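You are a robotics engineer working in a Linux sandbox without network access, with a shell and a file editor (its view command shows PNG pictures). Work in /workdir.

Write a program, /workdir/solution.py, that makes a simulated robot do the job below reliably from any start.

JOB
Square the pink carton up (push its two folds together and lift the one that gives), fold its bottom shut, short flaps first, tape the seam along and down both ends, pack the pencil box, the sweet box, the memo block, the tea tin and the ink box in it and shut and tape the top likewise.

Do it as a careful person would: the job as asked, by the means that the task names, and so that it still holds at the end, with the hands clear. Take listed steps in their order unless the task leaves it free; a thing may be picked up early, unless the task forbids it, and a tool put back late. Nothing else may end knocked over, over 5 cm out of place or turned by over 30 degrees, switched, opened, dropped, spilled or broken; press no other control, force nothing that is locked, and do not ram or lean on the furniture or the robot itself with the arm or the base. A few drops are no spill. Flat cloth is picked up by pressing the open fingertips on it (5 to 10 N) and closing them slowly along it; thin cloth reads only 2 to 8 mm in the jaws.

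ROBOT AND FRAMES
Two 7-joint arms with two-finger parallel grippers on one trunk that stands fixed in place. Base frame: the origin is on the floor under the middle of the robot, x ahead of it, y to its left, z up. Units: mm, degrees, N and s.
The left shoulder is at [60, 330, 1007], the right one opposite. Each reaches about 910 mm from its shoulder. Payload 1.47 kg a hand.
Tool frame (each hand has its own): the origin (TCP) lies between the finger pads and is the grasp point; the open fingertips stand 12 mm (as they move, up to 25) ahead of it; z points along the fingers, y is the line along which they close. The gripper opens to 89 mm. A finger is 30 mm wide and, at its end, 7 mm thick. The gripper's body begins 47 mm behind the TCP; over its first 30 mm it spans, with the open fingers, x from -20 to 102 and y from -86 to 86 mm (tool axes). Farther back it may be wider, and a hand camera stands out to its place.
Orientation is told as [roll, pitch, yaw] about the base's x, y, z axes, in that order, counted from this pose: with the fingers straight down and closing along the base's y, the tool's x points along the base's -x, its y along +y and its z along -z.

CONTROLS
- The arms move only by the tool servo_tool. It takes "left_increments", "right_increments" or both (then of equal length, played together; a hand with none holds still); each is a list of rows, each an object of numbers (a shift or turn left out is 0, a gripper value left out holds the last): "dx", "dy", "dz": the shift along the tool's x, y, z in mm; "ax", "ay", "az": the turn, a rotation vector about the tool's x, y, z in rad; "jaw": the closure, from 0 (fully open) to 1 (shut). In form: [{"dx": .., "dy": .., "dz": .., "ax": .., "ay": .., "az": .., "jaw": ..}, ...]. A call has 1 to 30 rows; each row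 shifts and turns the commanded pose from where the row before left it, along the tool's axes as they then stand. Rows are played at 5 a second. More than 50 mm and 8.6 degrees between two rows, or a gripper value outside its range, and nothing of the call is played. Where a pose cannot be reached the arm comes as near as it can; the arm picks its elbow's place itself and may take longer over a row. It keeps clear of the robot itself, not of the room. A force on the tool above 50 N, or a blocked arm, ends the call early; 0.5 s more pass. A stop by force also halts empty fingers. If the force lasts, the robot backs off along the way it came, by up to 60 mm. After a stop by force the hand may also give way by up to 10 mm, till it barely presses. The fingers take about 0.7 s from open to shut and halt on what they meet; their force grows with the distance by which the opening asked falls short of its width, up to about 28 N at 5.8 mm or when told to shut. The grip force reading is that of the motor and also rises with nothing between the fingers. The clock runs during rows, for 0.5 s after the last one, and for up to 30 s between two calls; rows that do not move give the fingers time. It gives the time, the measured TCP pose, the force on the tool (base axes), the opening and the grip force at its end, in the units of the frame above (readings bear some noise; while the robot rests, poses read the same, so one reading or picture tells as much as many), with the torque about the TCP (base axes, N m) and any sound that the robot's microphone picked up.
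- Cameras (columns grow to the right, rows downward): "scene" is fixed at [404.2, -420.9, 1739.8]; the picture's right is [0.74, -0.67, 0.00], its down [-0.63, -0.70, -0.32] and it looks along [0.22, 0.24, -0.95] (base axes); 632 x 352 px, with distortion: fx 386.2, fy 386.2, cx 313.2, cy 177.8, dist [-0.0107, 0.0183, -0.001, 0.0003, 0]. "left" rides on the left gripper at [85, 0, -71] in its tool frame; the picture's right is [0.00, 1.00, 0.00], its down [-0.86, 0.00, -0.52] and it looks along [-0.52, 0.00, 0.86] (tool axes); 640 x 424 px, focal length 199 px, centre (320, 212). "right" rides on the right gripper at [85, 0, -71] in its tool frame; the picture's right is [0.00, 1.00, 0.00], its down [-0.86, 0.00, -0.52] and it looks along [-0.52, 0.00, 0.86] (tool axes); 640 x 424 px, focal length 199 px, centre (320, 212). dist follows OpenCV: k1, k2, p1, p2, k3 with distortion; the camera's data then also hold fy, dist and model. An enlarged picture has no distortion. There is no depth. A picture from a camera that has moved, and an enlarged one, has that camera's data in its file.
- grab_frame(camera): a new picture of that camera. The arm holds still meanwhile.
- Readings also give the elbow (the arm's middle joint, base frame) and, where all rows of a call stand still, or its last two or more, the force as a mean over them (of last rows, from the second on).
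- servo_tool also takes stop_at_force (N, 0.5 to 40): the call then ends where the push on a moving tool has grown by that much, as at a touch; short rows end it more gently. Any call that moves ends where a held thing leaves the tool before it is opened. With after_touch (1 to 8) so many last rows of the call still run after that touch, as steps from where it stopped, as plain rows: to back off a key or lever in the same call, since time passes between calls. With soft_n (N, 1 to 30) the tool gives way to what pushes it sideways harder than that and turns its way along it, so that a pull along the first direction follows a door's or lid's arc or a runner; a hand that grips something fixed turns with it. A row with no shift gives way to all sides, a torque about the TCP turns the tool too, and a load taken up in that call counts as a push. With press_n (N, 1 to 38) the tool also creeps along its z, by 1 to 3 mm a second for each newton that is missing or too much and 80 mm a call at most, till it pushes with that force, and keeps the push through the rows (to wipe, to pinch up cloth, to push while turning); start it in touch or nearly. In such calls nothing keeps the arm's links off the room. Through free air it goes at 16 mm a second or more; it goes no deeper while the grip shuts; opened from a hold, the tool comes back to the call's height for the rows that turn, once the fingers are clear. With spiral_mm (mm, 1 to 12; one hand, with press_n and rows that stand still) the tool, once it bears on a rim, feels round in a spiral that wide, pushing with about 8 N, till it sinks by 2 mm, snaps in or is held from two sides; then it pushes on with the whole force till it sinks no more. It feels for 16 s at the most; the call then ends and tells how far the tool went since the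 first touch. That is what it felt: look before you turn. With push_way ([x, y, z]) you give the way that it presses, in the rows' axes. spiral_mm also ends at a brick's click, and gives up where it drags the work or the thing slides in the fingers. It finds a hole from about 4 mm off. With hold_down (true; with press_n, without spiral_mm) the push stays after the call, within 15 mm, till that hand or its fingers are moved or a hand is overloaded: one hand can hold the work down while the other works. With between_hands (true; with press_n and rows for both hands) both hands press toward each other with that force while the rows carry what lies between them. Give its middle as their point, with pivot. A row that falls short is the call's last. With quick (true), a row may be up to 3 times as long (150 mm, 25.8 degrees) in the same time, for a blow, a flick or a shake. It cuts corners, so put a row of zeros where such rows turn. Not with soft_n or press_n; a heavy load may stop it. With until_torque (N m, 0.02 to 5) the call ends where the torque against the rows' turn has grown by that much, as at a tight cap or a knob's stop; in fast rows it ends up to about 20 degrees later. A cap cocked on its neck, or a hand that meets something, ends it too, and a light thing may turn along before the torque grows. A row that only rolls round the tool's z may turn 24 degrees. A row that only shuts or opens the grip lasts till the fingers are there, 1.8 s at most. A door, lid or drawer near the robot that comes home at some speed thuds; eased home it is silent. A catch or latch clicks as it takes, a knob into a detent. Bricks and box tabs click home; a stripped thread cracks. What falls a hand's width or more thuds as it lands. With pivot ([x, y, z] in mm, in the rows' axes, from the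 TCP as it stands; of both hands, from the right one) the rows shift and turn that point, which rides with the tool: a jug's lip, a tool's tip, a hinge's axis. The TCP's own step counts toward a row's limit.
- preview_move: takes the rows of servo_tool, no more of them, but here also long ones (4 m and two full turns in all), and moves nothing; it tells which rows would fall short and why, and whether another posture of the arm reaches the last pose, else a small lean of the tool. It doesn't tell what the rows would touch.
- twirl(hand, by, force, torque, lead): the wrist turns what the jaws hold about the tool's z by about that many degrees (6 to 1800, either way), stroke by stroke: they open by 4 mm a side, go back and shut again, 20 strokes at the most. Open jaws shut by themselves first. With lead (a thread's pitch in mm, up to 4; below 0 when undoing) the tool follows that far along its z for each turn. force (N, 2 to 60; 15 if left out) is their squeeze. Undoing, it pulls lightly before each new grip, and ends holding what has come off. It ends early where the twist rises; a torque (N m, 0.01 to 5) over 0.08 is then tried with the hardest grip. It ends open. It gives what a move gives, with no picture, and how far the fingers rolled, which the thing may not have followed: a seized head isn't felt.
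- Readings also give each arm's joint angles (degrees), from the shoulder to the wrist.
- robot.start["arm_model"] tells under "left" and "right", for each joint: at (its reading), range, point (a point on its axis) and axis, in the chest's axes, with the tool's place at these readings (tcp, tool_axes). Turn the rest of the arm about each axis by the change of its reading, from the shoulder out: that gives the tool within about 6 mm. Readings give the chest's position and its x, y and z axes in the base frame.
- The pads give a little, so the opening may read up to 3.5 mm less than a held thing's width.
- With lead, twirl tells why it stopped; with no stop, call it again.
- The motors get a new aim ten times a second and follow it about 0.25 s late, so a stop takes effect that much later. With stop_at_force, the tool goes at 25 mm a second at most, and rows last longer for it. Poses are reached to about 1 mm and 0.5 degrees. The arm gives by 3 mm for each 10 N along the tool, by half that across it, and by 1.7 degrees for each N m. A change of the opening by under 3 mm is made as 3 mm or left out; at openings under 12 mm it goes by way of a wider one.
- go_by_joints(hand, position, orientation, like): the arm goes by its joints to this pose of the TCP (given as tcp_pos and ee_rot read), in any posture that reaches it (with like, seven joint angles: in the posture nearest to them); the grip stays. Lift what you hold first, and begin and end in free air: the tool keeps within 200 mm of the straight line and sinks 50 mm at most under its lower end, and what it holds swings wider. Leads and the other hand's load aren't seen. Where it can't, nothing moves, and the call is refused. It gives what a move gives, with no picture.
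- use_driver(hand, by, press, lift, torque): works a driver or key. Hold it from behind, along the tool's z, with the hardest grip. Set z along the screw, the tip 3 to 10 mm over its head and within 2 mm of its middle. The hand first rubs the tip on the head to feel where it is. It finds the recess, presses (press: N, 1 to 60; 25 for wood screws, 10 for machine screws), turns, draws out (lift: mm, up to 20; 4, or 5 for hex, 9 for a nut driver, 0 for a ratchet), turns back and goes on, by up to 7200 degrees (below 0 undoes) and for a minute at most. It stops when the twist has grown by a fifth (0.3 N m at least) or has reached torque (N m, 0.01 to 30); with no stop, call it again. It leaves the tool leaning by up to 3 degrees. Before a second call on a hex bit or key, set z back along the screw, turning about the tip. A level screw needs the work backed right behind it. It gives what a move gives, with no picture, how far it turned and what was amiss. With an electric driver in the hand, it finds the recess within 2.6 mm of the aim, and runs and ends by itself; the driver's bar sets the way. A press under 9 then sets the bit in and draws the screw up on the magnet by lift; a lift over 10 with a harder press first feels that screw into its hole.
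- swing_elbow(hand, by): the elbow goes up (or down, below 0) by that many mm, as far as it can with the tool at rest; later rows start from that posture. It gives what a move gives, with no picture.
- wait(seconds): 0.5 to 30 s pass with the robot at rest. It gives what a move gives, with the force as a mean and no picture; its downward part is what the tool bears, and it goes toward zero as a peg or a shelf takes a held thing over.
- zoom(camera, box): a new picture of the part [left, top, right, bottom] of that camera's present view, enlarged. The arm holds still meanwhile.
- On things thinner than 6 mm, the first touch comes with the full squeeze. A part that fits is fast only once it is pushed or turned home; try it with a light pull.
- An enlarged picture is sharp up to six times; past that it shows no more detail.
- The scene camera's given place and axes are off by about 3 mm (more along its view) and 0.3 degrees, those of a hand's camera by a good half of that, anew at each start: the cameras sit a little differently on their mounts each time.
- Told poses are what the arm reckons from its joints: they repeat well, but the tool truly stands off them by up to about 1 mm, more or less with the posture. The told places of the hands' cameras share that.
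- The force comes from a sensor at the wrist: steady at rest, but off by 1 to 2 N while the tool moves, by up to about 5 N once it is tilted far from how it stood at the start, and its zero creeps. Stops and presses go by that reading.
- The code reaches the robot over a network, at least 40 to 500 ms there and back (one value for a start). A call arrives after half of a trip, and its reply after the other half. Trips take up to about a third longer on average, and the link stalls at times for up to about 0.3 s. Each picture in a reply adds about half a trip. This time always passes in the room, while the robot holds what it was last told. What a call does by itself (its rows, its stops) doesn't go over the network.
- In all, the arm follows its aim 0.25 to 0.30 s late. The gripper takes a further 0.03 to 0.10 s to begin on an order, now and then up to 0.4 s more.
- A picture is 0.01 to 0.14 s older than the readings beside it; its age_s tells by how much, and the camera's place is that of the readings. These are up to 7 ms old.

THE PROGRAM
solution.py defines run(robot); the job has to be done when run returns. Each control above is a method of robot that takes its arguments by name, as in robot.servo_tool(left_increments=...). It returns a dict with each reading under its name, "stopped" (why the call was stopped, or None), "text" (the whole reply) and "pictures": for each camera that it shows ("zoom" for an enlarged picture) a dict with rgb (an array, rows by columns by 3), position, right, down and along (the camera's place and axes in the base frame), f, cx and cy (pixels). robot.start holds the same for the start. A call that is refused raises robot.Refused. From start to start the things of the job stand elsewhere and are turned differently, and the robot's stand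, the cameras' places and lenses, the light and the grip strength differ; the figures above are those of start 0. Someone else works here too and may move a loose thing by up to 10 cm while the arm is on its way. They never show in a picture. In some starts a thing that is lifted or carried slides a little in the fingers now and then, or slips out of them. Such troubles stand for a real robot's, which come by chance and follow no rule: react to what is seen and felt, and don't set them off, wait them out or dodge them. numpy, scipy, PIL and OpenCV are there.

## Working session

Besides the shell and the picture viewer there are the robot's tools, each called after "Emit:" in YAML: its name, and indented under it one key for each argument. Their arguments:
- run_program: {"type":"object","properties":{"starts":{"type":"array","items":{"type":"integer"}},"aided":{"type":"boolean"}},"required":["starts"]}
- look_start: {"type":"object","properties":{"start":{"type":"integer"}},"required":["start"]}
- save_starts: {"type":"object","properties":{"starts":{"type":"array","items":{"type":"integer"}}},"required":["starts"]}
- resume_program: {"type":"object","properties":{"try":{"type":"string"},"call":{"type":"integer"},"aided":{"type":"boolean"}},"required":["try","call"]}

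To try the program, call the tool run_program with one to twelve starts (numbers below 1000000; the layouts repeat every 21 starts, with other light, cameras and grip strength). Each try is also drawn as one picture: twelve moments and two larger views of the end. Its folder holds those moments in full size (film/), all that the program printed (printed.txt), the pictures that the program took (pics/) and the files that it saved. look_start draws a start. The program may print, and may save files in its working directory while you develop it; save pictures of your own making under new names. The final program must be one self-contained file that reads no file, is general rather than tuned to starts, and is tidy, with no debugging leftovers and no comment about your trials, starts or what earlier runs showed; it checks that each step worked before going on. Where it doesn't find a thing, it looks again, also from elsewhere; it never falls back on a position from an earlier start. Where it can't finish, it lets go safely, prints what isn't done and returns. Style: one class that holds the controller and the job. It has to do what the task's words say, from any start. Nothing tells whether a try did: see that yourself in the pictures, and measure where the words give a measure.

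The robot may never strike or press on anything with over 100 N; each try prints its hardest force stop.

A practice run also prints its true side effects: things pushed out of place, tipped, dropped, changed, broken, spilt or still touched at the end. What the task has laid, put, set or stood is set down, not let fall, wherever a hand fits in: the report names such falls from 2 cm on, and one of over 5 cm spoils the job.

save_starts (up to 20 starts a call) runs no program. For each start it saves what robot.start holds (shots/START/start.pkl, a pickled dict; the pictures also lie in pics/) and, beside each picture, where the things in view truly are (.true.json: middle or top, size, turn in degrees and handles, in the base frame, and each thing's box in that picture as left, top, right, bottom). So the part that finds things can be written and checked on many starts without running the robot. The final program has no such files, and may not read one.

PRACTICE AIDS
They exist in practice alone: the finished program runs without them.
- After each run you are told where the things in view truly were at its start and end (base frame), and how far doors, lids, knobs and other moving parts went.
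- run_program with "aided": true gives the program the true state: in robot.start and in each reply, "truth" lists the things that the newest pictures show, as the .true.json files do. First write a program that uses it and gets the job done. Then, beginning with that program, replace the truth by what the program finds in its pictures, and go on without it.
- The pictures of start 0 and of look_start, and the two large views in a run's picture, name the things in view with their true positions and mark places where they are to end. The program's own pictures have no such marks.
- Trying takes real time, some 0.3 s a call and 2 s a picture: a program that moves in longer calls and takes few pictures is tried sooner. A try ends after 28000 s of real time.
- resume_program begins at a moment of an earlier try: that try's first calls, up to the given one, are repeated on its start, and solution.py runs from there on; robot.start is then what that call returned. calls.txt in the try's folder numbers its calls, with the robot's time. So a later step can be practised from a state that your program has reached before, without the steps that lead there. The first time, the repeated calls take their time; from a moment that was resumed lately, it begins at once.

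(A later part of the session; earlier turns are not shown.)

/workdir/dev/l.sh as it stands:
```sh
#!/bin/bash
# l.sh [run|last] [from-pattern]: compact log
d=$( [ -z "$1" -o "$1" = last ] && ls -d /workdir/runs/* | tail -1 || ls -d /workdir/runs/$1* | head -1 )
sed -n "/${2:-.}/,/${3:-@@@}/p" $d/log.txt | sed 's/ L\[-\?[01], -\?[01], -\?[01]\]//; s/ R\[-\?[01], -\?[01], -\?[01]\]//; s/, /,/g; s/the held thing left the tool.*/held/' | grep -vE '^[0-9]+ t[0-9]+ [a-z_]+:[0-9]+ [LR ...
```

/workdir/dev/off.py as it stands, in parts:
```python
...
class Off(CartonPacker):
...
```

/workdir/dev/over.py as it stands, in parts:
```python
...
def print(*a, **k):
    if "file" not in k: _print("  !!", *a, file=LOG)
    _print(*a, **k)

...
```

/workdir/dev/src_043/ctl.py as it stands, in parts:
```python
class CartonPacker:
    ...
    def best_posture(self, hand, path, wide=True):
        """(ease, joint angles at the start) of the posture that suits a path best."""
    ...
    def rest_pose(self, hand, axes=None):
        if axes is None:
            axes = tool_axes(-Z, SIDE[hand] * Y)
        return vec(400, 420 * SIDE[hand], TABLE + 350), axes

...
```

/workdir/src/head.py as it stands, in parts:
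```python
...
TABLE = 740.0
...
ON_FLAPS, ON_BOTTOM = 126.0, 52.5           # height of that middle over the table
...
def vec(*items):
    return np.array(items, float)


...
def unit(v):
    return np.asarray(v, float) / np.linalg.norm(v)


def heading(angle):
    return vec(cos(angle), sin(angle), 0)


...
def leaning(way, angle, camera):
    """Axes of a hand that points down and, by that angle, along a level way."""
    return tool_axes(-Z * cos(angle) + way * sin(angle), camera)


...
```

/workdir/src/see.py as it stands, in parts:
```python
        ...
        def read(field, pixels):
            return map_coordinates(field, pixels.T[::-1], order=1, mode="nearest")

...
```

```bash
cd /workdir && sed -n 400,790p src/job.py
```

```text
        self.move(**{hand: [pose(hand, angle) for angle in np.linspace(0, bend, 17)]
                     for hand in SIDE}, step=10)
        self.wait(7)
        self.move(**{hand: [pose(hand, angle) for angle in range(140, 59, -20)]
                     + [pose(hand, 50, 70)] for hand in SIDE}, step=18)
        self.require(self.look_at_box(level, 90, -splay)[::2].min() > 70, "a short flap stands up")

    def fold_long_flaps(self, level, splay):
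        """These cannot be bent past shut, so they spring back part of the way till they are taped."""
        def pose(hand, angle, gap=0, radius=50):
            # A flap that leans out is met at its edge, and by the fingers' side.
            radius += np.interp(angle, (-50, -30), (12, 0))
            return self.flap_pose(hand, HALF_WIDE, level + LONG_HINGE, angle,
                                  np.interp(angle, (-30, 0), (45, 30)), gap, radius)

        self.swing_to(SEAM_SPOT, SEAM_YAW, level)
        self.move(**{hand: raised(pose(hand, -splay, 25), 70) + (44,) for hand in SIDE})
        self.close_in(**{hand: pose(hand, -splay, 25) for hand in SIDE})
        self.move(**{hand: [pose(hand, angle) for angle in np.linspace(-splay, 90, 14)]
                     + [pose(hand, 90, -8)] for hand in SIDE}, step=8)
        self.wait(4)
        self.move(**{hand: [pose(hand, angle) for angle in (80, 65, 50, 35)] + [pose(hand, 35, 50)]
                     for hand in SIDE}, step=12)
        self.require(self.look_at_box(level, 90, 53)[1::2].min() > 40, "a long flap stands up")

    def splay_long_flaps(self):
        """Bend the long top flaps outward, to make room for the hand."""
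        def pose(hand, angle, gap=0, radius=55):
            return self.flap_pose(hand, HALF_WIDE, ON_BOTTOM + LONG_HINGE, angle, 20, gap, radius, -1)

        self.swing_to(PACKING_SPOT, 0.0, ON_BOTTOM)
        self.move(**{hand: [pose(hand, 0, -20, 130) + (44,), pose(hand, 0, 12, 100)] for hand in SIDE})
        self.close_in(**{hand: pose(hand, 0, 12) for hand in SIDE})
        self.move(**{hand: [pose(hand, angle) for angle in np.linspace(0, -SPLAY / 0.6, 10)]
                     for hand in SIDE}, step=10)
        self.wait(6)
        self.move(**{hand: [pose(hand, angle) for angle in (-65, -50, -35)] + [pose(hand, -35, 0, 130)]
                     for hand in SIDE}, step=15)
        self.require(self.look_at_box(ON_BOTTOM, 0, -SPLAY)[1::2].max() < -28, "a long flap stands up")

    # ------------------------------------------------------------------ taping

    @staticmethod
    def gun_grip(frame, origin, grip):
        """The hand's pose on the handle of a gun that has these axes and origin."""
        return origin + frame @ vec(grip[0], 0, grip[1]), frame @ leaning(X, grip[2], X)

    def gun_axes(self, lean):
        """The gun's axes over the seam, its handle leaning toward the robot's end."""
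        travel = -heading(self.yaw)
        head, side = -Z * cos(lean) - travel * sin(lean), np.cross(Z, travel)
        return np.column_stack([head, np.cross(side, head), side])

    def roller_at(self, point, lean):
        """The hand's pose that puts the roller at a point."""
        frame = self.gun_axes(lean)
        return self.gun_grip(frame, point - frame @ ROLLER, self.grip)

    def lying_grip(self, middle, yaw):
        return self.gun_grip(turned(Z, yaw), middle + GUN_HEIGHT * Z, self.grip)

    def take_gun(self, after=()):
        """Grip the tape gun in a posture that also suits the poses `after` it."""
        self.grip = GUN_GRIP
        for _ in range(4):
            found = self.find_gun()
            for _ in range(3):
                above = raised(self.lying_grip(*found), 140)
                self.prepare("right", [above, raised(above, -140), above, *after])
                self.move(right=above, step=45)
                self.settle("right")
                expected, found = found, self.sight_gun(*found)
                if found is None or np.linalg.norm(found[0] - expected[0]) < 25:
                    break
            if found is None:
                continue
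            grip = self.lying_grip(*found)
            self.move(right=[raised(grip, 70) + (49,), raised(grip, 55)])
            if not self.move(right=grip, step=5, touch=6) and 17 < self.jaws("right", 0) < 27:
                seen = self.sight_grip()
                if seen is not None and np.abs(seen - GUN_GRIP).max() < 7:
                    self.load["right"] = "tape gun"
                    self.grip_error = seen - GUN_GRIP
                    self.gun_home = self.gun_home or found
                    self.move(right=[raised(grip, 20), raised(grip, 130)], step=22)
                    return
            self.jaws("right", 49)
            self.move(right=raised(grip, 140))
        raise RuntimeError("the tape gun could not be taken")

    def check_grip(self):
        """Follow the gun as it slides in the fingers; it must still be held well."""
        seen = self.sight_grip()
        self.require(seen is not None, "the tape gun is not seen in the hand")
        self.grip = seen - self.grip_error
        self.require((np.abs(self.grip - GUN_GRIP) < (14, 8, 7)).all(), "the tape gun has slid")

    def return_gun(self):
        self.move(right=raised(self.lying_grip(*self.gun_home), 130), step=25)
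        seen = self.sight_grip()
        self.grip = self.grip if seen is None else seen - self.grip_error
        grip = self.lying_grip(*self.gun_home)
        self.move(right=[raised(grip, 130), raised(grip, 25)], step=22)
        self.move(right=raised(grip, -4), step=3, touch=5)
        self.require(not self.lost("right"), "a held thing slipped out")
        self.let_go("right", 49)
        self.gun_home = None
        self.move(right=[raised(grip, 60), raised(grip, 200)])

    def seam(self, level, k, height, across=0.0):
        """A point by its place along the seam toward the robot, over the top, and to the left."""
        return (self.centre - k * heading(self.yaw) + across * heading(self.yaw + 90)
                + (level + LONG_HINGE + 1.5 + height) * Z)

    def gauge_gun(self, aside):
        """Beside the carton: weigh the gun at both leans, and feel its length on the table."""
        self.move(right=self.roller_at(aside + 150 * Z, 55), step=25)
        leant = self.force("right")
        self.move(right=self.roller_at(aside + 70 * Z, 3), step=25)
        self.gun_tare = self.force("right"), leant
        self.settle("right")
        self.check_grip()
        self.move(right=self.roller_at(aside + 20 * Z, 3), step=15)
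        self.require(self.move(right=self.roller_at(aside - 12 * Z, 3), step=2, touch=2.5),
                     "the tape gun did not touch the table")
        longer = self.pose("right")[0][2] - self.roller_at(aside, 3)[0][2] + 1
        self.grip, self.grip_error = self.grip - longer * X, self.grip_error + longer * X
        self.move(right=self.roller_at(aside + 60 * Z, 3))
        self.settle("right")

    def roller_force(self, lean):
        """The force on the roller: the reading less that of the gun in free air."""
        upright, leant = self.gun_tare
        force = self.force("right") - upright - (leant - upright) * (lean - 3) / 52
        self.require(np.linalg.norm(force) < 18 and 17 < self.opening("right") < 28,
                     "the tape gun is caught")
        return force

    def press_roller(self, point, lean, normal, push, learn=True):
        """Bring the roller to a point of a surface, and learn from the force where that lies."""
        frame = self.gun_axes(lean)
        give = frame @ (GUN_GIVE * (normal @ frame))
        self.move(right=self.roller_at(point + self.drift - push * give, lean), step=4, turn=2)
        force = self.roller_force(lean)
        excess = max(force @ normal, np.linalg.norm(force) - 2) - push
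        if learn and (excess > 0 or self.opening("right") < 24):
            self.drift = self.drift + normal * (normal @ give) * np.clip(0.9 * excess, -3, 4)
        return push + excess

    def meet_surface(self, point, lean, normal, push):
        for _ in range(12):
            if abs(self.press_roller(point, lean, normal, push) - push) < 1.3:
                return
        raise RuntimeError("the roller does not bear on the carton")

    def run_tape(self, level):
        """With the gun, run tape up the far end, along the seam and down the near end, and cut it."""
        along, end = heading(self.yaw), HALF_LONG + 1.5 + ROLLER_RADIUS
        place = partial(self.seam, level)

        def gun(k, height, lean, across=0.0):
            return self.roller_at(place(k, height, across) + self.drift, lean)

        def hold(height, opening=62):
            """The left fingers astride the seam, one on each long flap."""
            return tip_at(place(50, height), leaning(heading(self.yaw - 30), 35, Z), -16, 62) + (opening,)

        def anchor(height, across=58):
            """The left fingers beside the tape's way."""
            return tip_at(place(10, height, across), leaning(heading(self.yaw - 90), 55, Z), -16, 62)

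        aside = vec(*place(-60, 0, -230)[:2], TABLE + ROLLER_RADIUS)
        self.grip, self.drift = GUN_GRIP, np.zeros(3)
        self.take_gun([self.roller_at(aside + 150 * Z, 55), self.roller_at(aside, 3),
                       gun(-end, -55, 3), gun(-end, 12, 3), gun(end, 12, 55), gun(end, -55, 55)])
        self.gauge_gun(aside)
        self.prepare("left", [hold(130)[:2], hold(0)[:2], anchor(50, 90), anchor(0)])
        self.move(left=[hold(130, 80), hold(75, 80)])
        self.close_in(left=hold(44, 80))
        self.move(left=[hold(30, 75), hold(15, 66), hold(0), hold(-13)], step=5)
        self.require(self.force("left")[2] > 8, "the long flaps were missed")

        self.move(right=[gun(-end - 22, -55, 3, -170), gun(-end - 22, -55, 3), gun(-end - 10, -55, 3)])
        self.check_grip()
        self.drift = 5 * along
        self.meet_surface(place(-end, -55), 3, along, WALL_PUSH)
        for height in (-42, -29, -16, -4):
            self.press_roller(place(-end, height), 3, along, WALL_PUSH)
        self.move(right=[gun(11 - end, 7.5, 3), gun(18 - end, 7.5, 3)], step=2)
        for k in (-100, -92, -80, -65):
            self.press_roller(place(k, ROLLER_RADIUS), 3, Z, TOP_PUSH)

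        # The tape holds the flaps by now, and the left hand makes way.
        self.move(left=[hold(30), anchor(50, 90), anchor(15)], step=20)
        self.move(left=anchor(-12), step=3)
        self.meet_surface(place(-65, ROLLER_RADIUS), 3, Z, TOP_PUSH)
        for k, lean in zip(np.linspace(-50, 96, 11), np.linspace(8, 55, 11)):
            self.press_roller(place(k, ROLLER_RADIUS), lean, Z, TOP_PUSH)
        while self.press_roller(place(k, ROLLER_RADIUS), 55, Z, TOP_PUSH, learn=False) > 2.5:
            self.require(k < end + 15, "the roller did not pass the near edge")
            k += 2
        self.drift = self.drift - along * (k + 10 - end)
        self.meet_surface(place(end, -4), 55, -along, WALL_PUSH)
        for height in (-8, -13, -20, -31, -43, -55):
            self.press_roller(place(end, height), 55, -along, WALL_PUSH)
        # Tilting the gun up brings the blade to the wall.
        self.move(right=gun(end - 5, -52, 35), turn=2)
        self.move(right=gun(end + 8, -52, 30), step=3, turn=2)
        self.move(right=[gun(end + 40, -50, 30), gun(end + 30, 0, 25, -170), gun(0, 40, 3, -260)],
                  step=25)
        self.move(left=[anchor(10), anchor(80, 120)], step=15)
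        self.return_gun()

    def tape(self, level):
        if self.attempt and self.is_taped(level):
            return
        if not self.stands_at(SEAM_SPOT, SEAM_YAW):
            height = max(level, ON_BOTTOM + 28)
            self.roll_over(self.centre + height * Z, SEAM_SPOT + height * Z,
                           (self.yaw + 90, SEAM_YAW + 90), HALF_WIDE + 1.5, (0, 0), height + 24)
            self.centre, self.yaw = SEAM_SPOT, SEAM_YAW
            self.look_again()
        self.go_to_rest(["left"])
        self.run_tape(level)
        self.go_to_rest()
        self.require(self.is_taped(level), "the tape does not lie as it should")

    # ----------------------------------------------------------------- packing

    def in_carton(self, u, v, height=0.0):
        return self.centre + turned(Z, self.yaw) @ vec(u, v, height)

    def pack(self, name):
        """Put a good in its place; if that is taken time and again, on what lies in the middle."""
        place, hand_place, side, _ = PACKING[name]
        self.swing_to(PACKING_SPOT, 0.0, ON_BOTTOM)
        self.go_to_rest(["right"])
        way = self.in_carton(*side) - self.centre
        offset = np.subtract(hand_place, place[:2]) @ side

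        def after(grasp):
            pose = self.grasp_pose(name, self.in_carton(*place), grasp._replace(way=way))
            over = raised(pose, 178 - place[2])
            return [(over[0] + (200 - hand_place[1]) * heading(self.yaw + 90), over[1]), over, pose]

        if self.attempt:
            self.survey_goods()
        for _ in range(4):
            if name in self.packed:
                return
            height = max(self.size[name][2] - 26, 20 * abs(side[1]) - place[2])
            if grasp := self.choose_grasp(name, after, (0,), offset, height):
                break
            self.park(name, self.spots_at_hand())
        self.require(grasp, f"the {name} cannot be gripped from above")
        self.pick(name, grasp, after)
        beside, over, pose = after(grasp)
        self.move(left=[raised(self.aim["left"], 60), beside, over], step=30)
        self.require(self.still_there(), "the carton is not where it was seen")
        self.move(left=raised(pose, 130 - place[2]), step=16)
        early, room = self.lower(pose), 12
        if early > room and self.attempt > 1:
            pose = pose[0] - place[0] * heading(self.yaw), pose[1]
            self.move(left=[raised(self.aim["left"], 60), raised(pose, 130 - place[2])], step=16)
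            early, room = self.lower(pose), 97 - place[2] - self.size[name][2]
        self.require(early <= room, "something is in the way")
        self.let_go("left", self.size[name][1] + 7)
        self.packed.append(name)
        self.move(left=[raised(self.aim["left"], 80), over, beside], step=20)

    def push_aside(self, name):
        """Slide a packed good along the floor with the shut fingers, while the carton is held."""
        place, hand_place, side, push = PACKING[name]
        way, camera = (unit(self.in_carton(*step) - self.centre) for step in (push, side))
        face = self.in_carton(*hand_place, place[2] + 11) - way * self.size[name][1] / 2
        end = np.linalg.norm(push) - 12

        def finger(forward, lift):
            # Across the carton, the hand has to lean away from the walls.
            lean = np.interp(forward, (-25, 0, end), (-23, 0, 10)) if push[1] else 0
            return tip_at(face + forward * way + lift * Z, leaning(way, lean, camera), opening=0)

        self.take_flap(self.pinch_pose(ON_BOTTOM, self.in_carton(-1.2 * push[0], 0), self.yaw))
        over = finger(0, 165)
        self.prepare("left", [over, finger(-18, 0), finger(end, 0)])
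        self.move(left=over + (0,))
        for back in (18, 25):
            self.move(left=finger(-back, 85), step=15)
            if not self.move(left=finger(-back, 0), step=4, touch=3):
                self.move(left=[finger(0, 0), finger(end, 0)], step=6, touch=8)
                self.move(left=(self.aim["left"][0] - 6 * way, self.aim["left"][1]))
                break
        self.move(left=[raised(self.aim["left"], 80), over], step=20)
        self.leave_flap()
        self.look_again()

    # ----------------------------------------------------------------- the job

    def steps_of_job(self):
        def shut(end, level, splay):
            return [(f"fold the {end}'s short flaps", partial(self.fold_short_flaps, level, splay)),
                    (f"fold the {end}'s long flaps", partial(self.fold_long_flaps, level, splay)),
                    (f"tape the {end}", partial(self.tape, level))]

        def stow(name):
            steps = [(f"pack the {name}", partial(self.pack, name)),
                     (f"push the {name} aside", partial(self.push_aside, name))]
            return steps if PACKING[name][3] else steps[:1]

        return [("check the cameras", self.calibrate),
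                ("move the goods aside", self.clear_table),
                ("open the carton", self.open_tube),
                ("square the carton up", self.square_up),
                ("stand it bottom up", self.stand_bottom_up),
                *shut("bottom", ON_FLAPS, 0),
                ("tip it on one end", self.tip_on_end),
                ("stand it upright", self.stand_upright),
                ("bend the long top flaps out", self.splay_long_flaps),
                *[step for name in GOODS for step in stow(name)],
                *shut("top", ON_BOTTOM, SPLAY)]

    def back_off(self, hand):
        """Lift a hand clear from wherever it is, and draw it to its own side of the table."""
        position, axes = self.pose(hand)
        if self.lost(hand) and self.load[hand] in GOODS:
            self.goods[self.load[hand]] = vec(*position[:2], TABLE), bearing(axes[:, 0])
        if self.load[hand] is None or self.lost(hand):
            self.let_go(hand, self.opening(hand) + 12)
            position = drawn_back((position, axes), 40)[0]
        elif self.load[hand] == "tape gun":
            frame = axes @ leaning(X, self.grip[2], X).T
            roller = position + frame @ (ROLLER - self.grip[0] * X)
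            position = position + 15 * unit((roller - self.centre) * (1, 1, 0))
        height = max(position[2] + 60, TABLE + 280)
        for point in (position, vec(*position[:2], height), vec(570, 255 * SIDE[hand] - 75, height)):
            with suppress(RuntimeError):
                self.move(**{hand: (point, axes)}, step=20, slack=80)

    def empty_hands(self):
        """Get clear, stand a held good on a free spot, and put the tape gun back."""
        for hand in SIDE:
            self.back_off(hand)
        if name := self.load["left"]:
            spots = [self.goods[name][0]] + self.spots_at_hand()
            free = [spot for spot in spots if self.room_for(name, spot, 0) > 5] or spots
            self.stand_at(free[self.attempt // 2 % len(free)])
        if self.gun_home:
            if not self.load["right"]:
                self.take_gun()
            self.return_gun()
        self.go_to_rest()

    def persist(self, name, step):
        """Run a step, which checks its own result, and begin it anew after a mishap."""
        for attempt in range(ATTEMPTS):
            self.attempt = attempt
            try:
                if attempt:
                    self.empty_hands()
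                    if self.look_again:
                        self.look_again()
                step()
                return True
            except self.troubles as trouble:
                print(f"Attempt {attempt + 1} to {name} failed: {trouble}")
        return False

    def give_up(self):
        """Leave nothing in the hands; what cannot be put back is set down where it is held."""
        with suppress(*self.troubles):
            self.empty_hands()
        for hand in SIDE:
            if self.load[hand]:
                position, axes = self.pose(hand)
                with suppress(*self.troubles):
                    self.move(**{hand: (vec(*position[:2], TABLE), axes)}, step=10, touch=4)
                    self.let_go(hand, OPEN)

    def work(self):
        todo = self.steps_of_job()
        while todo and self.persist(*todo[0]):
            todo.pop(0)
        if todo:
            self.give_up()
            print("Not done:", "; ".join(name for name, _ in todo))
        with suppress(*self.troubles):
            self.go_to_rest()
```

```bash
cd /workdir && cat src/see.py
```

```text
    # ------------------------------------------------------------------ seeing

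    def view(self, camera, points, margin=40):
        """An enlarged picture of the part of a camera's view in which these points lie."""
        lens = dict(self.robot.start["pictures"][camera])
        if camera in SIDE:
            (was, before), (position, axes) = self.start_pose[camera], self.pose(camera)
            turn = axes @ before.T
            lens.update({key: turn @ lens[key] for key in ("right", "down", "along")},
                        position=position + turn @ (lens["position"] - was))
        around = np.reshape(points, (-1, 1, 3)) + oblong(2 * margin, 2 * margin)
        pixels = project(lens, around.reshape(-1, 3))
        size = vec(*lens["rgb"].shape[1::-1])
        low = np.clip(pixels.min(axis=0), 0, size - 60)
        high = np.clip(pixels.max(axis=0), low + 50, size - 1)
        box = [int(value) for value in (*low, *high)]
        picture = self.robot.zoom(camera=camera, box=box)["pictures"]["zoom"]
        return self.tint(self.mounted(picture, self.mount[camera]))

    @staticmethod
    def mounted(picture, error):
        """A picture whose camera is shifted (mm) and turned (degrees) along its own axes."""
        axes = np.column_stack([picture["right"], picture["down"], picture["along"]])
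        right, down, along = (axes @ Rotation.from_rotvec(np.radians(error[3:])).as_matrix()).T
        return dict(picture, position=picture["position"] + axes @ error[:3],
                    right=right, down=down, along=along)

    def calibrate(self):
        """Find how the hand cameras sit on their mounts, from views of the room in four poses."""
        self.go_to_rest()
        self.mount["scene"] = np.zeros(6)
        scene = self.view("scene", GOODS_AREA)
        pictures = {hand: [] for hand in SIDE}
        for x, y, z, yaw, lean in ((440, 330, 330, -45, 45), (520, 220, 260, 5, 40),
                                   (440, 190, 340, 25, 60), (500, 300, 250, -25, 22)):
            poses = {hand: (vec(x, side * y, TABLE + z),
                            leaning(heading(side * yaw), lean, heading(side * yaw)), OPEN)
                     for hand, side in SIDE.items()}
            self.move(**poses, step=45)
            self.wait(0.6)
            for hand in SIDE:
                pictures[hand].append(self.robot.zoom(camera=hand, box=[80, 0, 560, 300])["pictures"]["zoom"])
        for hand in SIDE:
            self.mount[hand] = self.mount_error(pictures[hand])
        self.find_table_edge()
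        # The scene camera is shifted till it sees the goods where the left camera does.
        near, offsets = self.view("left", GOODS_AREA), []
        for name in GOODS:
            if self.find_good(scene, name):
                seen = self.goods[name][0]
                if self.find_good(near, name) and np.linalg.norm(self.goods[name][0] - seen) < 25:
                    offsets.append(self.goods[name][0] - seen)
        if offsets:
            self.mount["scene"][:3] = [np.median(offsets, axis=0) @ scene[axis]
                                       for axis in ("right", "down", "along")]
        self.goods.clear()
        self.go_to_rest()

    def mount_error(self, pictures):
        """The error of a mount under which the rays to the same spots meet best."""
        sift = cv2.SIFT_create(contrastThreshold=0.015, enable_precise_upscale=True)
        spots = [sift.detectAndCompute(cv2.cvtColor(picture["rgb"], cv2.COLOR_RGB2GRAY), None)
                 for picture in pictures]
        pairs = []
        for i, j in combinations(range(len(pictures)), 2):
            matches = cv2.BFMatcher().knnMatch(spots[i][1], spots[j][1], k=2)
            pixels = np.array([(spots[i][0][best.queryIdx].pt, spots[j][0][best.trainIdx].pt)
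                               for best, second in matches if best.distance < 0.8 * second.distance])
            if len(pixels):
                pairs.append((i, j, pixels[np.linalg.norm(pixels[:, 0] - pixels[:, 1], axis=1) > 5]))

        def skews(error):
            views = [self.mounted(picture, error) for picture in pictures]
            angles = []
            for i, j, pixels in pairs:
                base = views[j]["position"] - views[i]["position"]
                one, two = rays(views[i], pixels[:, 0]), rays(views[j], pixels[:, 1])
                spread = np.hypot(*(np.linalg.norm(np.cross(base, ray), axis=1) for ray in (one, two)))
                angles.append(np.degrees(np.cross(one, two) @ base / spread))
            return np.concatenate(angles)

        error, usual = np.zeros(6), vec(2, 2, 3, 0.25, 0.25, 0.25)
        if pairs:
            for limit in (1.0, 0.3):
                sound = np.abs(skews(error)) < limit
                error = least_squares(lambda error: np.r_[skews(error)[sound] / (limit / 3), error / usual],
                                      error, loss="soft_l1").x
        return error

    def tint(self, picture):
        """Add each pixel's colour and brightness against the table's, and its place on it."""
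        smooth = cv2.GaussianBlur(picture["rgb"].astype(np.float32), (0, 0), 1.0)
        light, glare = np.log(smooth + 8), smooth[..., 0] > 248
        colour = light[..., 0] - light[..., 1] + 1j * (light[..., 2] - light[..., 1])
        rows, columns = np.indices(colour.shape)
        floor = on_plane(picture, np.stack([columns, rows], axis=-1), TABLE)
        bare = ((np.abs(floor[..., 0] - 700) < 195) & (floor[..., 1] > -650)
                & (floor[..., 1] < min(self.table_edge - 10, 480))
                & (colour.real + colour.imag < 0.2) & (light[..., 1] > 4.4))
        bare = next(part for part in (bare & ~glare, bare, bare | True) if part.sum() > 1000)
        table = np.median(colour.real[bare]) + 1j * np.median(colour.imag[bare])
        return dict(picture, colour=colour - table, floor=floor, glare=glare,
                    light=light[..., 1] - np.median(light[..., 1][bare]))

    @staticmethod
    def scale(picture, point):
        """Millimetres to a pixel at a point."""
        return max((point - picture["position"]) @ picture["along"], 30) / picture["f"]

    @staticmethod
    def coloured(picture, name):
        colour = picture["colour"]
        red, blue = colour.real, colour.imag
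        if name == "carton":
            # Sun and shade trade red for blue, so their sum tells pink best.
            mask = ((red + blue > np.where(picture["glare"], 0.11, 0.21))
                    & (blue > 0.2 * red - 0.03) & (blue < 0.3) & (red < 0.62))
        elif name == "sweet box":
            # White is only a little bluer than the table next to it, and so are some shadows.
            bare = np.float32((np.abs(colour) < 0.12) & (blue < 0.04))
            reach = (int(0.2 * picture["f"]),) * 2
            table = cv2.blur(blue * bare, reach) / (cv2.blur(bare, reach) + 0.02)
            least = 0.056 - 0.08 * np.minimum(picture["light"], 0)
            mask = (blue - table > least) & (np.abs(colour) < 0.25) & (picture["light"] > -0.7)
        else:
            direction, tolerance, least, most = COLOURS[name]
            mask = ((np.abs(wrap(np.angle(colour, deg=True) - direction)) < tolerance)
                    & (np.abs(colour) > least) & (np.abs(colour) < most))
        return mask.astype(np.uint8)

    @staticmethod
    def blobs(mask, speck, gap):
        """The outlines in a mask, largest first, less specks and gaps of so many pixels."""
        for action, size in ((cv2.MORPH_OPEN, speck), (cv2.MORPH_CLOSE, gap)):
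            disc = cv2.getStructuringElement(cv2.MORPH_ELLIPSE, (int(size / 2) * 2 + 1,) * 2)
            mask = cv2.morphologyEx(mask, action, disc)
        outlines = cv2.findContours(mask, cv2.RETR_EXTERNAL, cv2.CHAIN_APPROX_NONE)[0]
        return sorted(outlines, key=cv2.contourArea, reverse=True)

    @staticmethod
    def filled(picture, outlines):
        mask = np.zeros(picture["colour"].shape, np.uint8)
        for outline in outlines:
            cv2.fillPoly(mask, [np.int32(np.round(outline * 8))], 1, shift=3)
        return mask

    @staticmethod
    def distances(mask):
        """Each pixel's distance from the mask's border, below zero inside."""
        outside, inside = (cv2.distanceTransform(part, cv2.DIST_L2, 5) for part in (1 - mask, mask))
        return np.clip(np.where(mask, 0.5 - inside, outside - 0.5), -300, 300)

    def fit(self, sights, panels, guess, slack):
        """Fit a shape's values so that the outline of its panels runs along the masks' borders.

        A sight is (picture, mask, weight).  Also gives the share of the outline that agrees.
        """
        shares = np.linspace(0.06, 0.94, 8)[:, None, None, None]

        def edges(values):
            corners = panels(values)
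            return (corners + shares * (np.roll(corners, 1, axis=1) - corners)).reshape(-1, 3)

        def read(field, pixels):
            return map_coordinates(field, pixels.T[::-1], order=1, mode="nearest")

        values = guess = np.array(guess, float)
        middle = edges(values).mean(axis=0)
        fields = [self.distances(mask) * self.scale(picture, middle) for picture, mask, _ in sights]
        weights = [weight for *_, weight in sights]
        for tolerance in (15, 5, 2):
            rims = []
            for picture, mask, _ in sights:
                drawn = self.distances(self.filled(picture, project(picture, panels(values))))
                pixels = project(picture, edges(values))
                rims.append((read(drawn, pixels) > -1.3) & (pixels > 2).all(axis=1)
                            & (pixels < vec(*mask.shape[::-1]) - 3).all(axis=1))

            def gaps(values):
                points = edges(values)
                return [read(field, project(sight[0], points[rim]))
                        for sight, field, rim in zip(sights, fields, rims)]

            def misses(values):
                return np.concatenate([weight * gap for weight, gap in zip(weights, gaps(values))]
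                                      + [(values - guess) / slack])

            values = least_squares(misses, values, loss="cauchy", f_scale=tolerance,
                                   ftol=1e-3, max_nfev=25).x
        agree = np.concatenate([np.abs(gap) * weight < 3 for weight, gap in zip(weights, gaps(values))])
        return values, agree.mean() if agree.size > 12 else 0.0

    def find_table_edge(self):
        """The first sharp step in colour, going left over the table, that runs all along it."""
        xs, ys = np.arange(520, 860, 4.0), np.arange(180, 640, 2.0)
        grid = np.stack(np.broadcast_arrays(xs[:, None], ys, TABLE), axis=-1)
        for camera in ("left", "scene"):
            picture = self.view(camera, grid[::20, ::20], 10)
            pixels = project(picture, grid).astype(np.float32)
            rgb = cv2.remap(np.log(picture["rgb"].astype(np.float32) + 8), pixels[..., 0],
                            pixels[..., 1], cv2.INTER_LINEAR, borderMode=cv2.BORDER_REPLICATE)
            step = np.percentile(np.abs(rgb[:, 4:] - rgb[:, :-4]).sum(axis=2), 35, axis=0)
            found = np.flatnonzero(step > 0.25)
            if found.size:
                self.table_edge = ys[2 + found[0] + np.argmax(step[found[0]:found[0] + 6])]
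                return
        raise RuntimeError("the table's left edge was not seen")

    def good_panels(self, name, size):
        round_ = name == "tea tin" and size[0] == size[1]
        return solid(circle(size[0] / 2) if round_ else oblong(*size[:2]), size[2])

    def good_outlines(self, picture, name):
        """The convex outlines in a picture that have a good's colour and about its size."""
        mask = self.coloured(picture, name)
        if name == "sweet box":
            # White also shows on the labels of the others.
            others = [outline for other in GOODS if other != name
                      for outline in self.good_outlines(picture, other)]
            mask &= self.distances(self.filled(picture, others)) > 2
        rows, columns = mask.shape
        pixel = self.scale(picture, picture["floor"][rows // 2, columns // 2])
        length, width, _ = GOODS[name]
        patches = []
        for outline in self.blobs(mask, (3 if name == "sweet box" else 2) / pixel, 5 / pixel)[:25]:
            hull = cv2.convexHull(outline)[:, 0]
            points = on_plane(picture, hull, TABLE + 15)
            middle = (points.min(axis=0) + points.max(axis=0)) / 2
            if 470 < middle[0] < 1000 and -500 < middle[1] < self.table_edge + 15:
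                patches.append((cv2.contourArea(np.float32(points[:, :2])), middle, hull))
        patches.sort(key=lambda patch: -patch[0])
        outlines = []
        while patches:
            # A label may cut the colour into pieces.
            area, middle, _ = patches[0]
            near = [patch[0] >= 0.1 * area and np.linalg.norm(patch[1] - middle) < 0.8 * length
                    for patch in patches]
            hull = cv2.convexHull(np.vstack([patch[2] for patch in compress(patches, near)]))[:, 0]
            patches = [patch for patch, taken in zip(patches, near) if not taken]
            area = cv2.contourArea(np.float32(on_plane(picture, hull, TABLE + 15)[:, :2]))
            whole = (hull > 0).all() and (hull < (columns - 1, rows - 1)).all()
            if whole and 0.45 < area / (length * width) < 4.5:
                outlines.append(hull)
        return outlines

    def find_good(self, picture, name, rough=False):
        """Fit a good, lying on its base or on its side, in a picture; True if it is there.

        A `rough` picture only overrules what is known if the good has clearly moved.
        """
        length, width, height = GOODS[name]
        best = 0.6, None, None
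        for outline in self.good_outlines(picture, name)[:4]:
            if self.on_carton(picture, outline):
                continue
            sights = [(picture, self.filled(picture, [outline]), 1.0)]
            (x, y), sides, yaw = cv2.minAreaRect(
                np.float32(on_plane(picture, outline, TABLE + height / 2)[:, :2]))
            yaw += 90 * (sides[0] < sides[1])
            turns = (0, 30, 60) if length == width and name != "tea tin" else (0,)
            # An unlikely place or side has to fit all the better.
            astray = 0.3 * (np.linalg.norm(self.goods[name][0] - (x, y, TABLE)) > 140
                            if name in self.goods else x > 915)
            options = [((length, width, height), turn, astray) for turn in turns]
            options += [((length, height, width), turn, astray + 0.15 + 0.1 * rough) for turn in (0, 90)]
            for size, turn, doubt in options:
                if best[0] > 1 - doubt:
                    break
                panels = self.good_panels(name, size)
                values, agree = self.fit(sights, lambda values: placed(panels, *values),
                                         (x, y, yaw + turn), 100)
                if agree - doubt > best[0]:
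                    best = agree - doubt, values, size
        _, values, size = best
        if size is None:
            return False
        centre = vec(*values[:2], TABLE)
        if not (rough and name in self.goods and np.linalg.norm(centre - self.goods[name][0]) < 12):
            self.goods[name], self.size[name] = (centre, values[2]), size
        return True

    def look_down(self, point, height=300):
        """The left camera's picture of the table round a point."""
        way = unit((point - self.shoulder("left")) * (1, 1, 0))
        pose = point + height * Z - 130 * way, leaning(way, 35, way)
        self.prepare("left", [pose])
        self.move(left=pose + (OPEN,), step=45)
        return self.view("left", point, 260)

    def survey_goods(self):
        """Find the goods that are not packed yet, from above and, if need be, from close by."""
        self.go_to_rest()
        picture = self.view("scene", GOODS_AREA)
        missing = [name for name in GOODS
                   if name not in self.packed and not self.find_good(picture, name, rough=True)]
        spots = [self.goods[name][0] for name in missing if name in self.goods]
        for spot in spots + [vec(x, y, TABLE) for x, y in ((660, 140), (640, 330), (690, -40))]:
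            if missing:
                picture = self.look_down(np.minimum(spot, (720, np.inf, np.inf)))
                missing = [name for name in missing if not self.find_good(picture, name)]
        for name in missing:
            # Only a good that slipped out over the carton can be in it.
            self.require(name in self.goods and np.linalg.norm(self.goods[name][0] - self.centre) < 170,
                         f"the {name} was not found")
            picture = self.look_down(self.centre, 340)
            self.require(any(self.on_carton(picture, outline)
                             for outline in self.good_outlines(picture, name)), f"the {name} is lost")
            self.packed.append(name)

    def is_flat(self):
        return self.angle < 18

    def on_carton(self, picture, outline):
        """Whether an outline lies within that of the opened carton."""
        column, row = outline.mean(axis=0).astype(int)
        return not self.is_flat() and self.filled(picture, project(picture, self.shape))[row, column]

    def sight_good(self, name):
        return self.find_good(self.view("left", self.goods[name][0], 130), name)

    @staticmethod
    def tube_panels(x, y, yaw, angle):
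        """The carton lying on its front wall, whose middle is at x, y, and open by an angle."""
        rise = vec(150 * cos(angle), 0, 150 * sin(angle) + 3)
        left, right = vec(LEFT_FOLD, 0, 1.5), vec(105, 0, 1.5)
        panels = []
        for start, end in ((left, right), (right, right + rise - 3 * X),
                           (right + rise - 3 * X, left + rise), (left + rise, left)):
            for inset, half in ((0, LONG_HINGE), (3, LONG_HINGE + FLAP)):
                near, far = start + inset * unit(end - start), end - inset * unit(end - start)
                panels.append([near - half * Y, far - half * Y, far + half * Y, near + half * Y])
        return placed(np.array(panels), x, y, yaw)

    @staticmethod
    def box_panels(level, x, y, yaw, *angles):
        """The standing carton; the angles are those of its upper flaps, in turn from the far one."""
        walls = oblong(2 * HALF_LONG + 2, 2 * HALF_WIDE + 2) + (level - LONG_HINGE) * Z
        panels = list(solid(walls, LONG_HINGE + SHORT_HINGE))
        for turn, angle in zip(range(0, 360, 90), angles):
            out, across = heading(turn), heading(turn + 90)
            half, span, hinge = ((HALF_WIDE, 102, LONG_HINGE) if turn % 180
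                                 else (HALF_LONG, 72, SHORT_HINGE))
            root = half * out + (level + hinge) * Z
            foot = half * out + max(level - hinge - FLAP, 2) * Z
            for tip in (root + FLAP * (Z * cos(angle) - out * sin(angle)), foot):
                panels.append([root - span * across, root + span * across,
                               tip + span * across, tip - span * across])
        return placed(np.array(panels), x, y, yaw)

    def pink_sight(self, camera, panels, margin, weight=1.0):
        """A camera's sight of the pink patches that belong to a carton expected as `panels`."""
        picture = self.view(camera, panels, margin)
        pixel = self.scale(picture, panels.mean(axis=(0, 1)))
        expected = self.filled(picture, project(picture, panels))
        outlines = self.blobs(self.coloured(picture, "carton"), 3 / pixel, 7 / pixel)
        outlines = [outline for outline in outlines
                    if (self.filled(picture, [outline]) & expected).sum() * pixel ** 2 > 1500]
        return picture, self.filled(picture, outlines), weight

    def watch(self, way=Y):
        """Hold both hands high beside the carton, their cameras toward it."""
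        poses = {}
        centre = np.clip(self.centre, vec(520, -130, TABLE), vec(660, 60, TABLE))
        for hand, side in SIDE.items():
            out = side * way
            position = np.minimum(centre + 250 * out + 370 * Z, vec(610, np.inf, np.inf))
            poses[hand] = position, leaning(-out, 38, out), OPEN
            self.prepare(hand, [poses[hand][:2]])
        self.move(**poses, step=45)
        for hand in SIDE:
            self.settle(hand)

    def fit_carton(self, panels, angles=(), slack=60):
        """Measure the carton's place and yaw with all three cameras; gives its angles and the sights."""
        guess = vec(*self.centre[:2], self.yaw, *angles)
        for margin in (70, 140):
            picture, mask, _ = scene = self.pink_sight("scene", panels(*guess), margin, 0.2)
            if mask.any():
                expected = self.filled(picture, project(picture, panels(*guess)))
                height = panels(*guess)[..., 2].mean()
                seen, was = (on_plane(picture, np.argwhere(part).mean(axis=0)[::-1], height)
                             for part in (mask, expected))
                if np.linalg.norm(seen - was) > 25:
                    guess[:2] += (seen - was)[:2]
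            sights = [scene] + [self.pink_sight(hand, panels(*guess), margin) for hand in SIDE]
            for turn in (0, 25, -25):
                start = guess + turn * (np.arange(len(guess)) == 2)
                values, agree = self.fit(sights, lambda values: panels(*values), start, slack)
                if agree > 0.6:
                    self.centre, self.yaw = vec(*values[:2], TABLE), values[2]
                    self.shape = panels(*values)
                    return values[3:], sights
        raise RuntimeError("the carton is not seen as it should be")

    def still_there(self):
        """Whether nothing of the carton shows outside of where it was last seen."""
        picture, mask, _ = self.pink_sight("scene", self.shape, 110)
        pixel = self.scale(picture, self.shape.mean(axis=(0, 1)))
        outside = self.distances(self.filled(picture, project(picture, self.shape))) * pixel > 15
        return (mask & outside).sum() * pixel ** 2 < 1500

    def find_flat(self):
        """Find the middle of the flat carton's front wall, and its yaw."""
        area = vec(680, -150, TABLE) + oblong(460, 900)
        for camera in ("scene", "right", "left"):
            if camera == "right":
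                self.watch()
            picture = self.view(camera, area)
            for outline in self.blobs(self.coloured(picture, "carton"), 3, 5)[:3]:
                points = on_plane(picture, outline[:, 0], TABLE + 6)
                (x, y), sides, yaw = cv2.minAreaRect(np.float32(points[:, :2]))
                if abs(max(sides) - 357) < 35 and abs(min(sides) - 250) < 35:
                    self.yaw = wrap(yaw + 90 * (sides[0] > sides[1]), 180) - 90
                    self.centre = vec(x, y, TABLE) - heading(self.yaw) * (LEFT_FOLD + RIGHT_FOLD) / 2
                    return
        raise RuntimeError("the flat carton was not found")

    def look_at_tube(self, angle):
        """Measure the lying carton, which is open by about that angle."""
        self.watch()
        (self.angle,), _ = self.fit_carton(self.tube_panels, [angle])
        self.look_again = partial(self.look_at_tube, self.angle)

    def look_at_end(self):
        """Measure the carton that stands on one end, its open top toward the robot."""
        panels = solid(oblong(2 * LONG_HINGE + FLAP, 2 * HALF_WIDE + 2) - FLAP / 2 * X, 2 * HALF_LONG + 2)
        self.watch()
        self.fit_carton(partial(placed, panels))
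        self.look_again = self.look_at_end

    def look_at_box(self, level, short, long):
        """Measure the standing carton, whose upper flaps should be at these angles.

        Gives the angles that suit the pictures best, in turn from the far flap.
        """
        self.watch(self.sides())
        panels = partial(self.box_panels, level)
        angles, sights = self.fit_carton(panels, (short, long) * 2, vec(60, 60, 30, 4, 4, 4, 4))

        def shape(flap, angle):
            return panels(*self.centre[:2], self.yaw, *angles[:flap], angle, *angles[flap + 1:])

        def misfit(flap, angle):
            return 4 * abs(angle - angles[flap]) + sum(
                (self.filled(picture, project(picture, shape(flap, angle))) != mask).sum()
                * self.scale(picture, self.centre + level * Z) ** 2 for picture, mask, _ in sights)

        for flap in (1, 3, 0, 2):
            angles[flap] = min([angles[flap], *range(-70, 91, 8)], key=partial(misfit, flap))
        self.shape = shape(0, angles[0])
        self.flaps, self.look_again = angles, partial(self.look_at_box, level, short, long)
        return angles

    def gun_seen(self, picture):
        """(middle of the handle, yaw) of the lying tape gun, by its two blue parts; or None."""
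        hubs, handles = [], []
        for outline in self.blobs(self.coloured(picture, "tape gun"), 3, 5)[:8]:
            points = on_plane(picture, outline[:, 0], TABLE + GUN_HEIGHT + 20)
            (x, y), sides, _ = cv2.minAreaRect(np.float32(points[:, :2]))
            if 55 < min(sides) and max(sides) < 95:
                hubs.append((vec(x, y, TABLE), outline))
            elif 12 < min(sides) < 48 and 100 < max(sides) < 160:
                handles.append((vec(x, y, TABLE), outline))
        panels = np.concatenate([solid(circle(HUB_RADIUS) + HUB, 0.5),
                                 solid(oblong(126, 17.5) + vec(7, -1, -15), 30)]) + GUN_HEIGHT * Z
        for (hub, round_outline), (handle, long_outline) in product(hubs, handles):
            if abs(np.linalg.norm(hub - handle) - 127) < 20:
                sights = [(picture, self.filled(picture, [round_outline, long_outline]), 1.0)]
                values, agree = self.fit(sights, lambda values: placed(panels, *values),
                                         (*handle[:2], bearing(hub - handle) - 12), 100)
                if agree > 0.6:
                    return vec(*values[:2], TABLE), values[2]
        return None

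    def find_gun(self):
        """Look down on the table's right part, from one place after another."""
        for x, y in ((560, -560), (560, -330), (540, -720), (640, -450), (560, -100)):
            pose = vec(x, y, TABLE + 300), leaning(X, GUN_SLANT, X)
            self.prepare("right", [pose])
            self.move(right=pose + (OPEN,), step=45)
            area = vec(720, y, TABLE) + oblong(520, 640)
            found = (self.gun_seen(self.view("right", area))
                     or self.gun_seen(self.view("scene", area)))
            if found:
                return found
        raise RuntimeError("the tape gun was not found")

    def sight_gun(self, middle, yaw):
        return self.gun_seen(self.view("right", middle + np.outer((-60, 180), heading(yaw)), 140))

    def sight_grip(self):
        """Where the right hand holds the gun: along it, over its middle plane, and the slant."""
        position, axes = self.pose("right")

        def hub(grip):
            point, slant = self.gun_grip(np.eye(3), np.zeros(3), grip)
            return position + (solid(circle(HUB_RADIUS) + HUB, 0.5) - point) @ slant @ axes.T

        picture = self.view("right", hub(self.grip), 70)
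        outlines = self.blobs(self.coloured(picture, "tape gun"), 3, 5)[:1]
        grip, agree = self.fit([(picture, self.filled(picture, outlines), 3.0)], hub, self.grip, 20)
        return grip if agree > 0.7 else None

    def tape_runs(self, picture, start, end, across):
        """Whether a strip of tape lies without a gap between two points of the carton."""
        line = np.linspace(start, end, int(np.linalg.norm(end - start) / 2))
        pixels = project(picture, line[:, None] + np.outer(np.arange(-50, 51), across))
        pixels = pixels.astype(np.float32)
        pink = cv2.remap(self.coloured(picture, "carton"), pixels[..., 0], pixels[..., 1],
                         cv2.INTER_NEAREST, borderValue=1)
        return bool(((pink == 0).sum(axis=1) > 30).all())

    def is_taped(self, level):
        """Look along the seam and at both ends."""
        if self.look_at_box(level, 90, 90)[1::2].min() < 75:
            return False
        along = heading(self.yaw)
        left = np.cross(Z, along)
        top = self.centre + (level + LONG_HINGE + 1.5) * Z
        far, near = top + (HALF_LONG + 1.5) * along, top - (HALF_LONG + 1.5) * along
        if not self.tape_runs(self.view("left", [far, near], 70), far - 5 * along, near + 5 * along, left):
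            return False
        for edge, offset in ((far, 125 * along - 150 * left), (near, -170 * along - 130 * left)):
            pose = top + offset + 90 * Z, leaning(-unit(offset), 22, offset)
            self.prepare("right", [pose])
            self.move(right=pose + (OPEN,), step=40)
            picture = self.view("right", [edge, edge - 60 * Z], 60)
            if not self.tape_runs(picture, edge - 12 * Z, edge - 40 * Z, left):
                return False
        return True
```

```bash
cd /workdir && cat dev/off.py | head -60; grep -n "at tape" runs/048_start22/log.txt | head -3; dev/l.sh 048_start22 'STAGE 7' 'Attempt 1' | tail -22
```

```text
"""Offline access to the program's vision on saved pictures."""
import pickle,glob,cv2,sys,time,json,os,numpy as np
src=''.join(open(f'/workdir/src/{n}.py').read() for n in('head','ctl','see','job'))
exec(compile(src,'sol','exec'))
class Robot:
    Refused=KeyError
    def __init__(s,n=2): s.start=pickle.load(open(f'/workdir/shots/{n}/start.pkl','rb'))
class Off(CartonPacker):
    def __init__(s,n=2): super().__init__(Robot(n)); s.queue=[]
    def load_view(s,path):
        d=pickle.load(open(path[:-4]+'.pkl','rb'));d['pic']=dict(d['cam'],rgb=cv2.imread(path[:-4]+'.png')[...,::-1]);return d
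    def view(s,camera,points,margin=40): return s.tint(s.pics[camera])
    def prepare(s,*a): pass
    def move(s,**k): pass
    def watch(s,*a): pass
def undist(c):
    K=np.array([[c['f'],0,c['cx']-.5],[0,c.get('fy',c['f']),c['cy']-.5],[0,0,1]]);N=np.array([[2*c['f'],0,2*c['cx']-.5],[0,2*c['f'],2*c['cy']-.5],[0,0,1]])
    m=cv2.initUndistortRectifyMap(K,np.array(c.get('dist',[0]*5),float),None,N,(1264,704),cv2.CV_32FC1)
    return dict(c,rgb=cv2.remap(c['rgb'],*m,cv2.INTER_CUBIC),f=2*c['f'],cx=2*c['cx'],cy=2*c['cy'])
r0=lambda v:[int(round(x)) for x in v]
272:  at tape:1590 is_taped:959 prepare:414
290:  at tape:1579 is_taped:959 prepare:414
308:  at tape:1579 is_taped:959 prepare:414
198 t471 run_tape:1544 L L[-2,0,12] R[0,0,-4] w63/22
199 t474 run_tape:1547 R L[-2,1,12] R[0,1,-4] w63/22
  > v049_sight_grip_r [41.4  4.5 42.8] true handle [1,1,-2] centre [1,-1,-2]
208 t488 run_tape:1553 R L[-2,1,12] w63/22
213 t496 run_tape:1558 L w62/22 STOP row 4 (left hand): held
214 t499 run_tape:1558 LR L[-2,0,1] R[0,1,3] w62/22
215 t502 run_tape:1559 L L[-4,1,14] R[1,0,3] w62/22
242 t551 run_tape:1571 R L[-1,0,14] R[-6,3,-2] w62/22 | heard: snap
243 t552 run_tape:1572 R L[-2,0,14] R[0,0,-4] w62/22
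244 t557 run_tape:1573 R L[-2,0,14] R[0,0,-4] w62/22
245 t560 run_tape:1575 L L[-2,0,1] R[0,0,-4] w62/22
246 t564 return_gun:1463 R L[-2,0,1] R[0,1,-4] w62/22
  > v050_sight_grip_r None true handle [1,-1,-1] centre [0,-3,-4]
248 t567 return_gun:1467 R L[-2,1,1] R[0,1,-4] w62/22
249 t570 return_gun:1468 R L[-2,0,1] R[1,0,-2] w62/22 STOP row 10 (right hand): 
250 t571 let_go:1062 R L[-2,1,0] w62/49
251 t573 return_gun:1472 R L[-2,0,0] w62/49
  > v053_look_at_box_r [635,-46] -16 [90,88,90,87] e[-2,-1]1.0 B[l90 r96 f90 b90] T[l0 r-0 f0 b1]  q0.78
  > v054_is_taped_l tape True
  at tape:1590 is_taped:959 prepare:414
  > 55fail front[614,-119,866] yaw-17 tilt90 in[636,-45,911] tube91 B[l90 r96 f90 b90] T[l0 r-0 f0 b1] 
  !! Attempt 1 to tape the bottom failed: the right arm cannot follow the way
```

```bash
cd /workdir && cat > dev/t_look.py <<'EOF'
exec(open('/workdir/dev/off.py').read())
o=Off(22)
for level in (ON_FLAPS,ON_BOTTOM):
  for c,yaw in (((634,-46),-17),((650,-35),-9),((615,-65),-22)):
    along=heading(yaw);left=np.cross(Z,along);top=vec(*c,TABLE)+(level+52.5)*Z
    out=[]
    for a,l,h,lean in ((125,150,90,22),(125,150,60,22),(125,150,60,10),(110,150,60,10),(125,150,90,5),(125,170,50,10),(-170,130,90,22)):
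        offset=a*along-l*left
        pose=top+offset+h*Z, leaning(-unit(offset),lean,offset)
        out.append(round(o.best_posture('right',[o.rest_pose('right',pose[1]),pose])[0]))
    print(level,c,out)
EOF
python3 dev/t_look.py; grep -h "sight_grip\|has slid" runs/048_start26/log.txt runs/048_start47/log.txt runs/048_start20/log.txt runs/048_start38/log.txt| cut -c1-140
```

```text
126.0 (634, -46) [-104, 51, 64, 64, 64, 64, 50]
126.0 (650, -35) [-110, -108, -118, -103, -102, -104, 55]
126.0 (615, -65) [64, 64, 64, 64, 64, 64, 44]
52.5 (634, -46) [64, 64, 64, 64, 64, 64, 48]
52.5 (650, -35) [-123, -118, -108, 60, -107, 33, 55]
52.5 (615, -65) [64, 64, 64, 64, 64, 64, 43]
  > v052_sight_grip_r [42.7 -1.9 43.5] true handle [1, 1, -1] centre [1, 0, -1]
  > v053_sight_grip_r [35.1 10.5 58.2] true handle [5, 0, 0] centre [1, -1, -24]
  !! Attempt 1 to tape the bottom failed: the tape gun has slid
  > v055_sight_grip_r [38.6  7.9 58.8] true handle [4, 1, 0] centre [0, -1, -25]
  > v064_sight_grip_r [43.1 -0.4 43.6] true handle [0, 0, -1] centre [0, 0, -1]
  > v065_sight_grip_r [42.5 -0.1 44.1] true handle [1, 0, 0] centre [0, -1, -1]
  > v067_sight_grip_r [44.8 -1.1 44.4] true handle [-1, 1, -1] centre [-2, 0, -2]
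  > v068_sight_grip_r [44.9 -3.6 45.9] true handle [0, 2, 0] centre [0, 1, -3]
  > v047_sight_grip_r [43.9 -2.6 43.4] true handle [0, 1, 0] centre [0, -1, 0]
  > v048_sight_grip_r [37.3  1.4 52.2] true handle [5, 1, 5] centre [4, 0, -11]
  !! Attempt 1 to tape the bottom failed: the tape gun has slid
  > v050_sight_grip_r [39.7 -3.2 56.8] true handle [7, 0, 6] centre [4, 0, -15]
  > v059_sight_grip_r [42.9 -1.8 43.7] true handle [1, 1, -1] centre [0, -1, -1]
  > v060_sight_grip_r [42.3  1.  43.5] true handle [1, 0, -1] centre [0, -1, -2]
  > v062_sight_grip_r [43.5 -0.9 43.8] true handle [0, 1, 0] centre [0, 0, -2]
  > v063_sight_grip_r [41.3  4.4 41.5] true handle [0, -1, -1] centre [0, -1, -2]
  > v065_sight_grip_r [41.8  0.9 42.4] true handle [1, -1, 0] centre [0, -1, 1]
  > v066_sight_grip_r [37.2  2.7 46.5] true handle [5, 0, 4] centre [4, -1, -4]
  > v068_sight_grip_r [38.5  1.8 46.4] true handle [4, 1, 5] centre [4, 0, -3]
  > v069_sight_grip_r [39.5 -0.2 47.6] true handle [4, 1, 4] centre [4, 0, -4]
  > v045_sight_grip_r [41.6  1.2 41.8] true handle [1, 0, 1] centre [0, 0, 1]
  > v046_sight_grip_r [40.9  2.4 41.4] true handle [1, 1, 1] centre [0, 0, 0]
  > v048_sight_grip_r [43.  -1.7 43. ] true handle [0, 1, 1] centre [0, 0, 1]
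  > v049_sight_grip_r [42.6 -2.3 44.6] true handle [1, 1, 3] centre [0, 1, 0]
```

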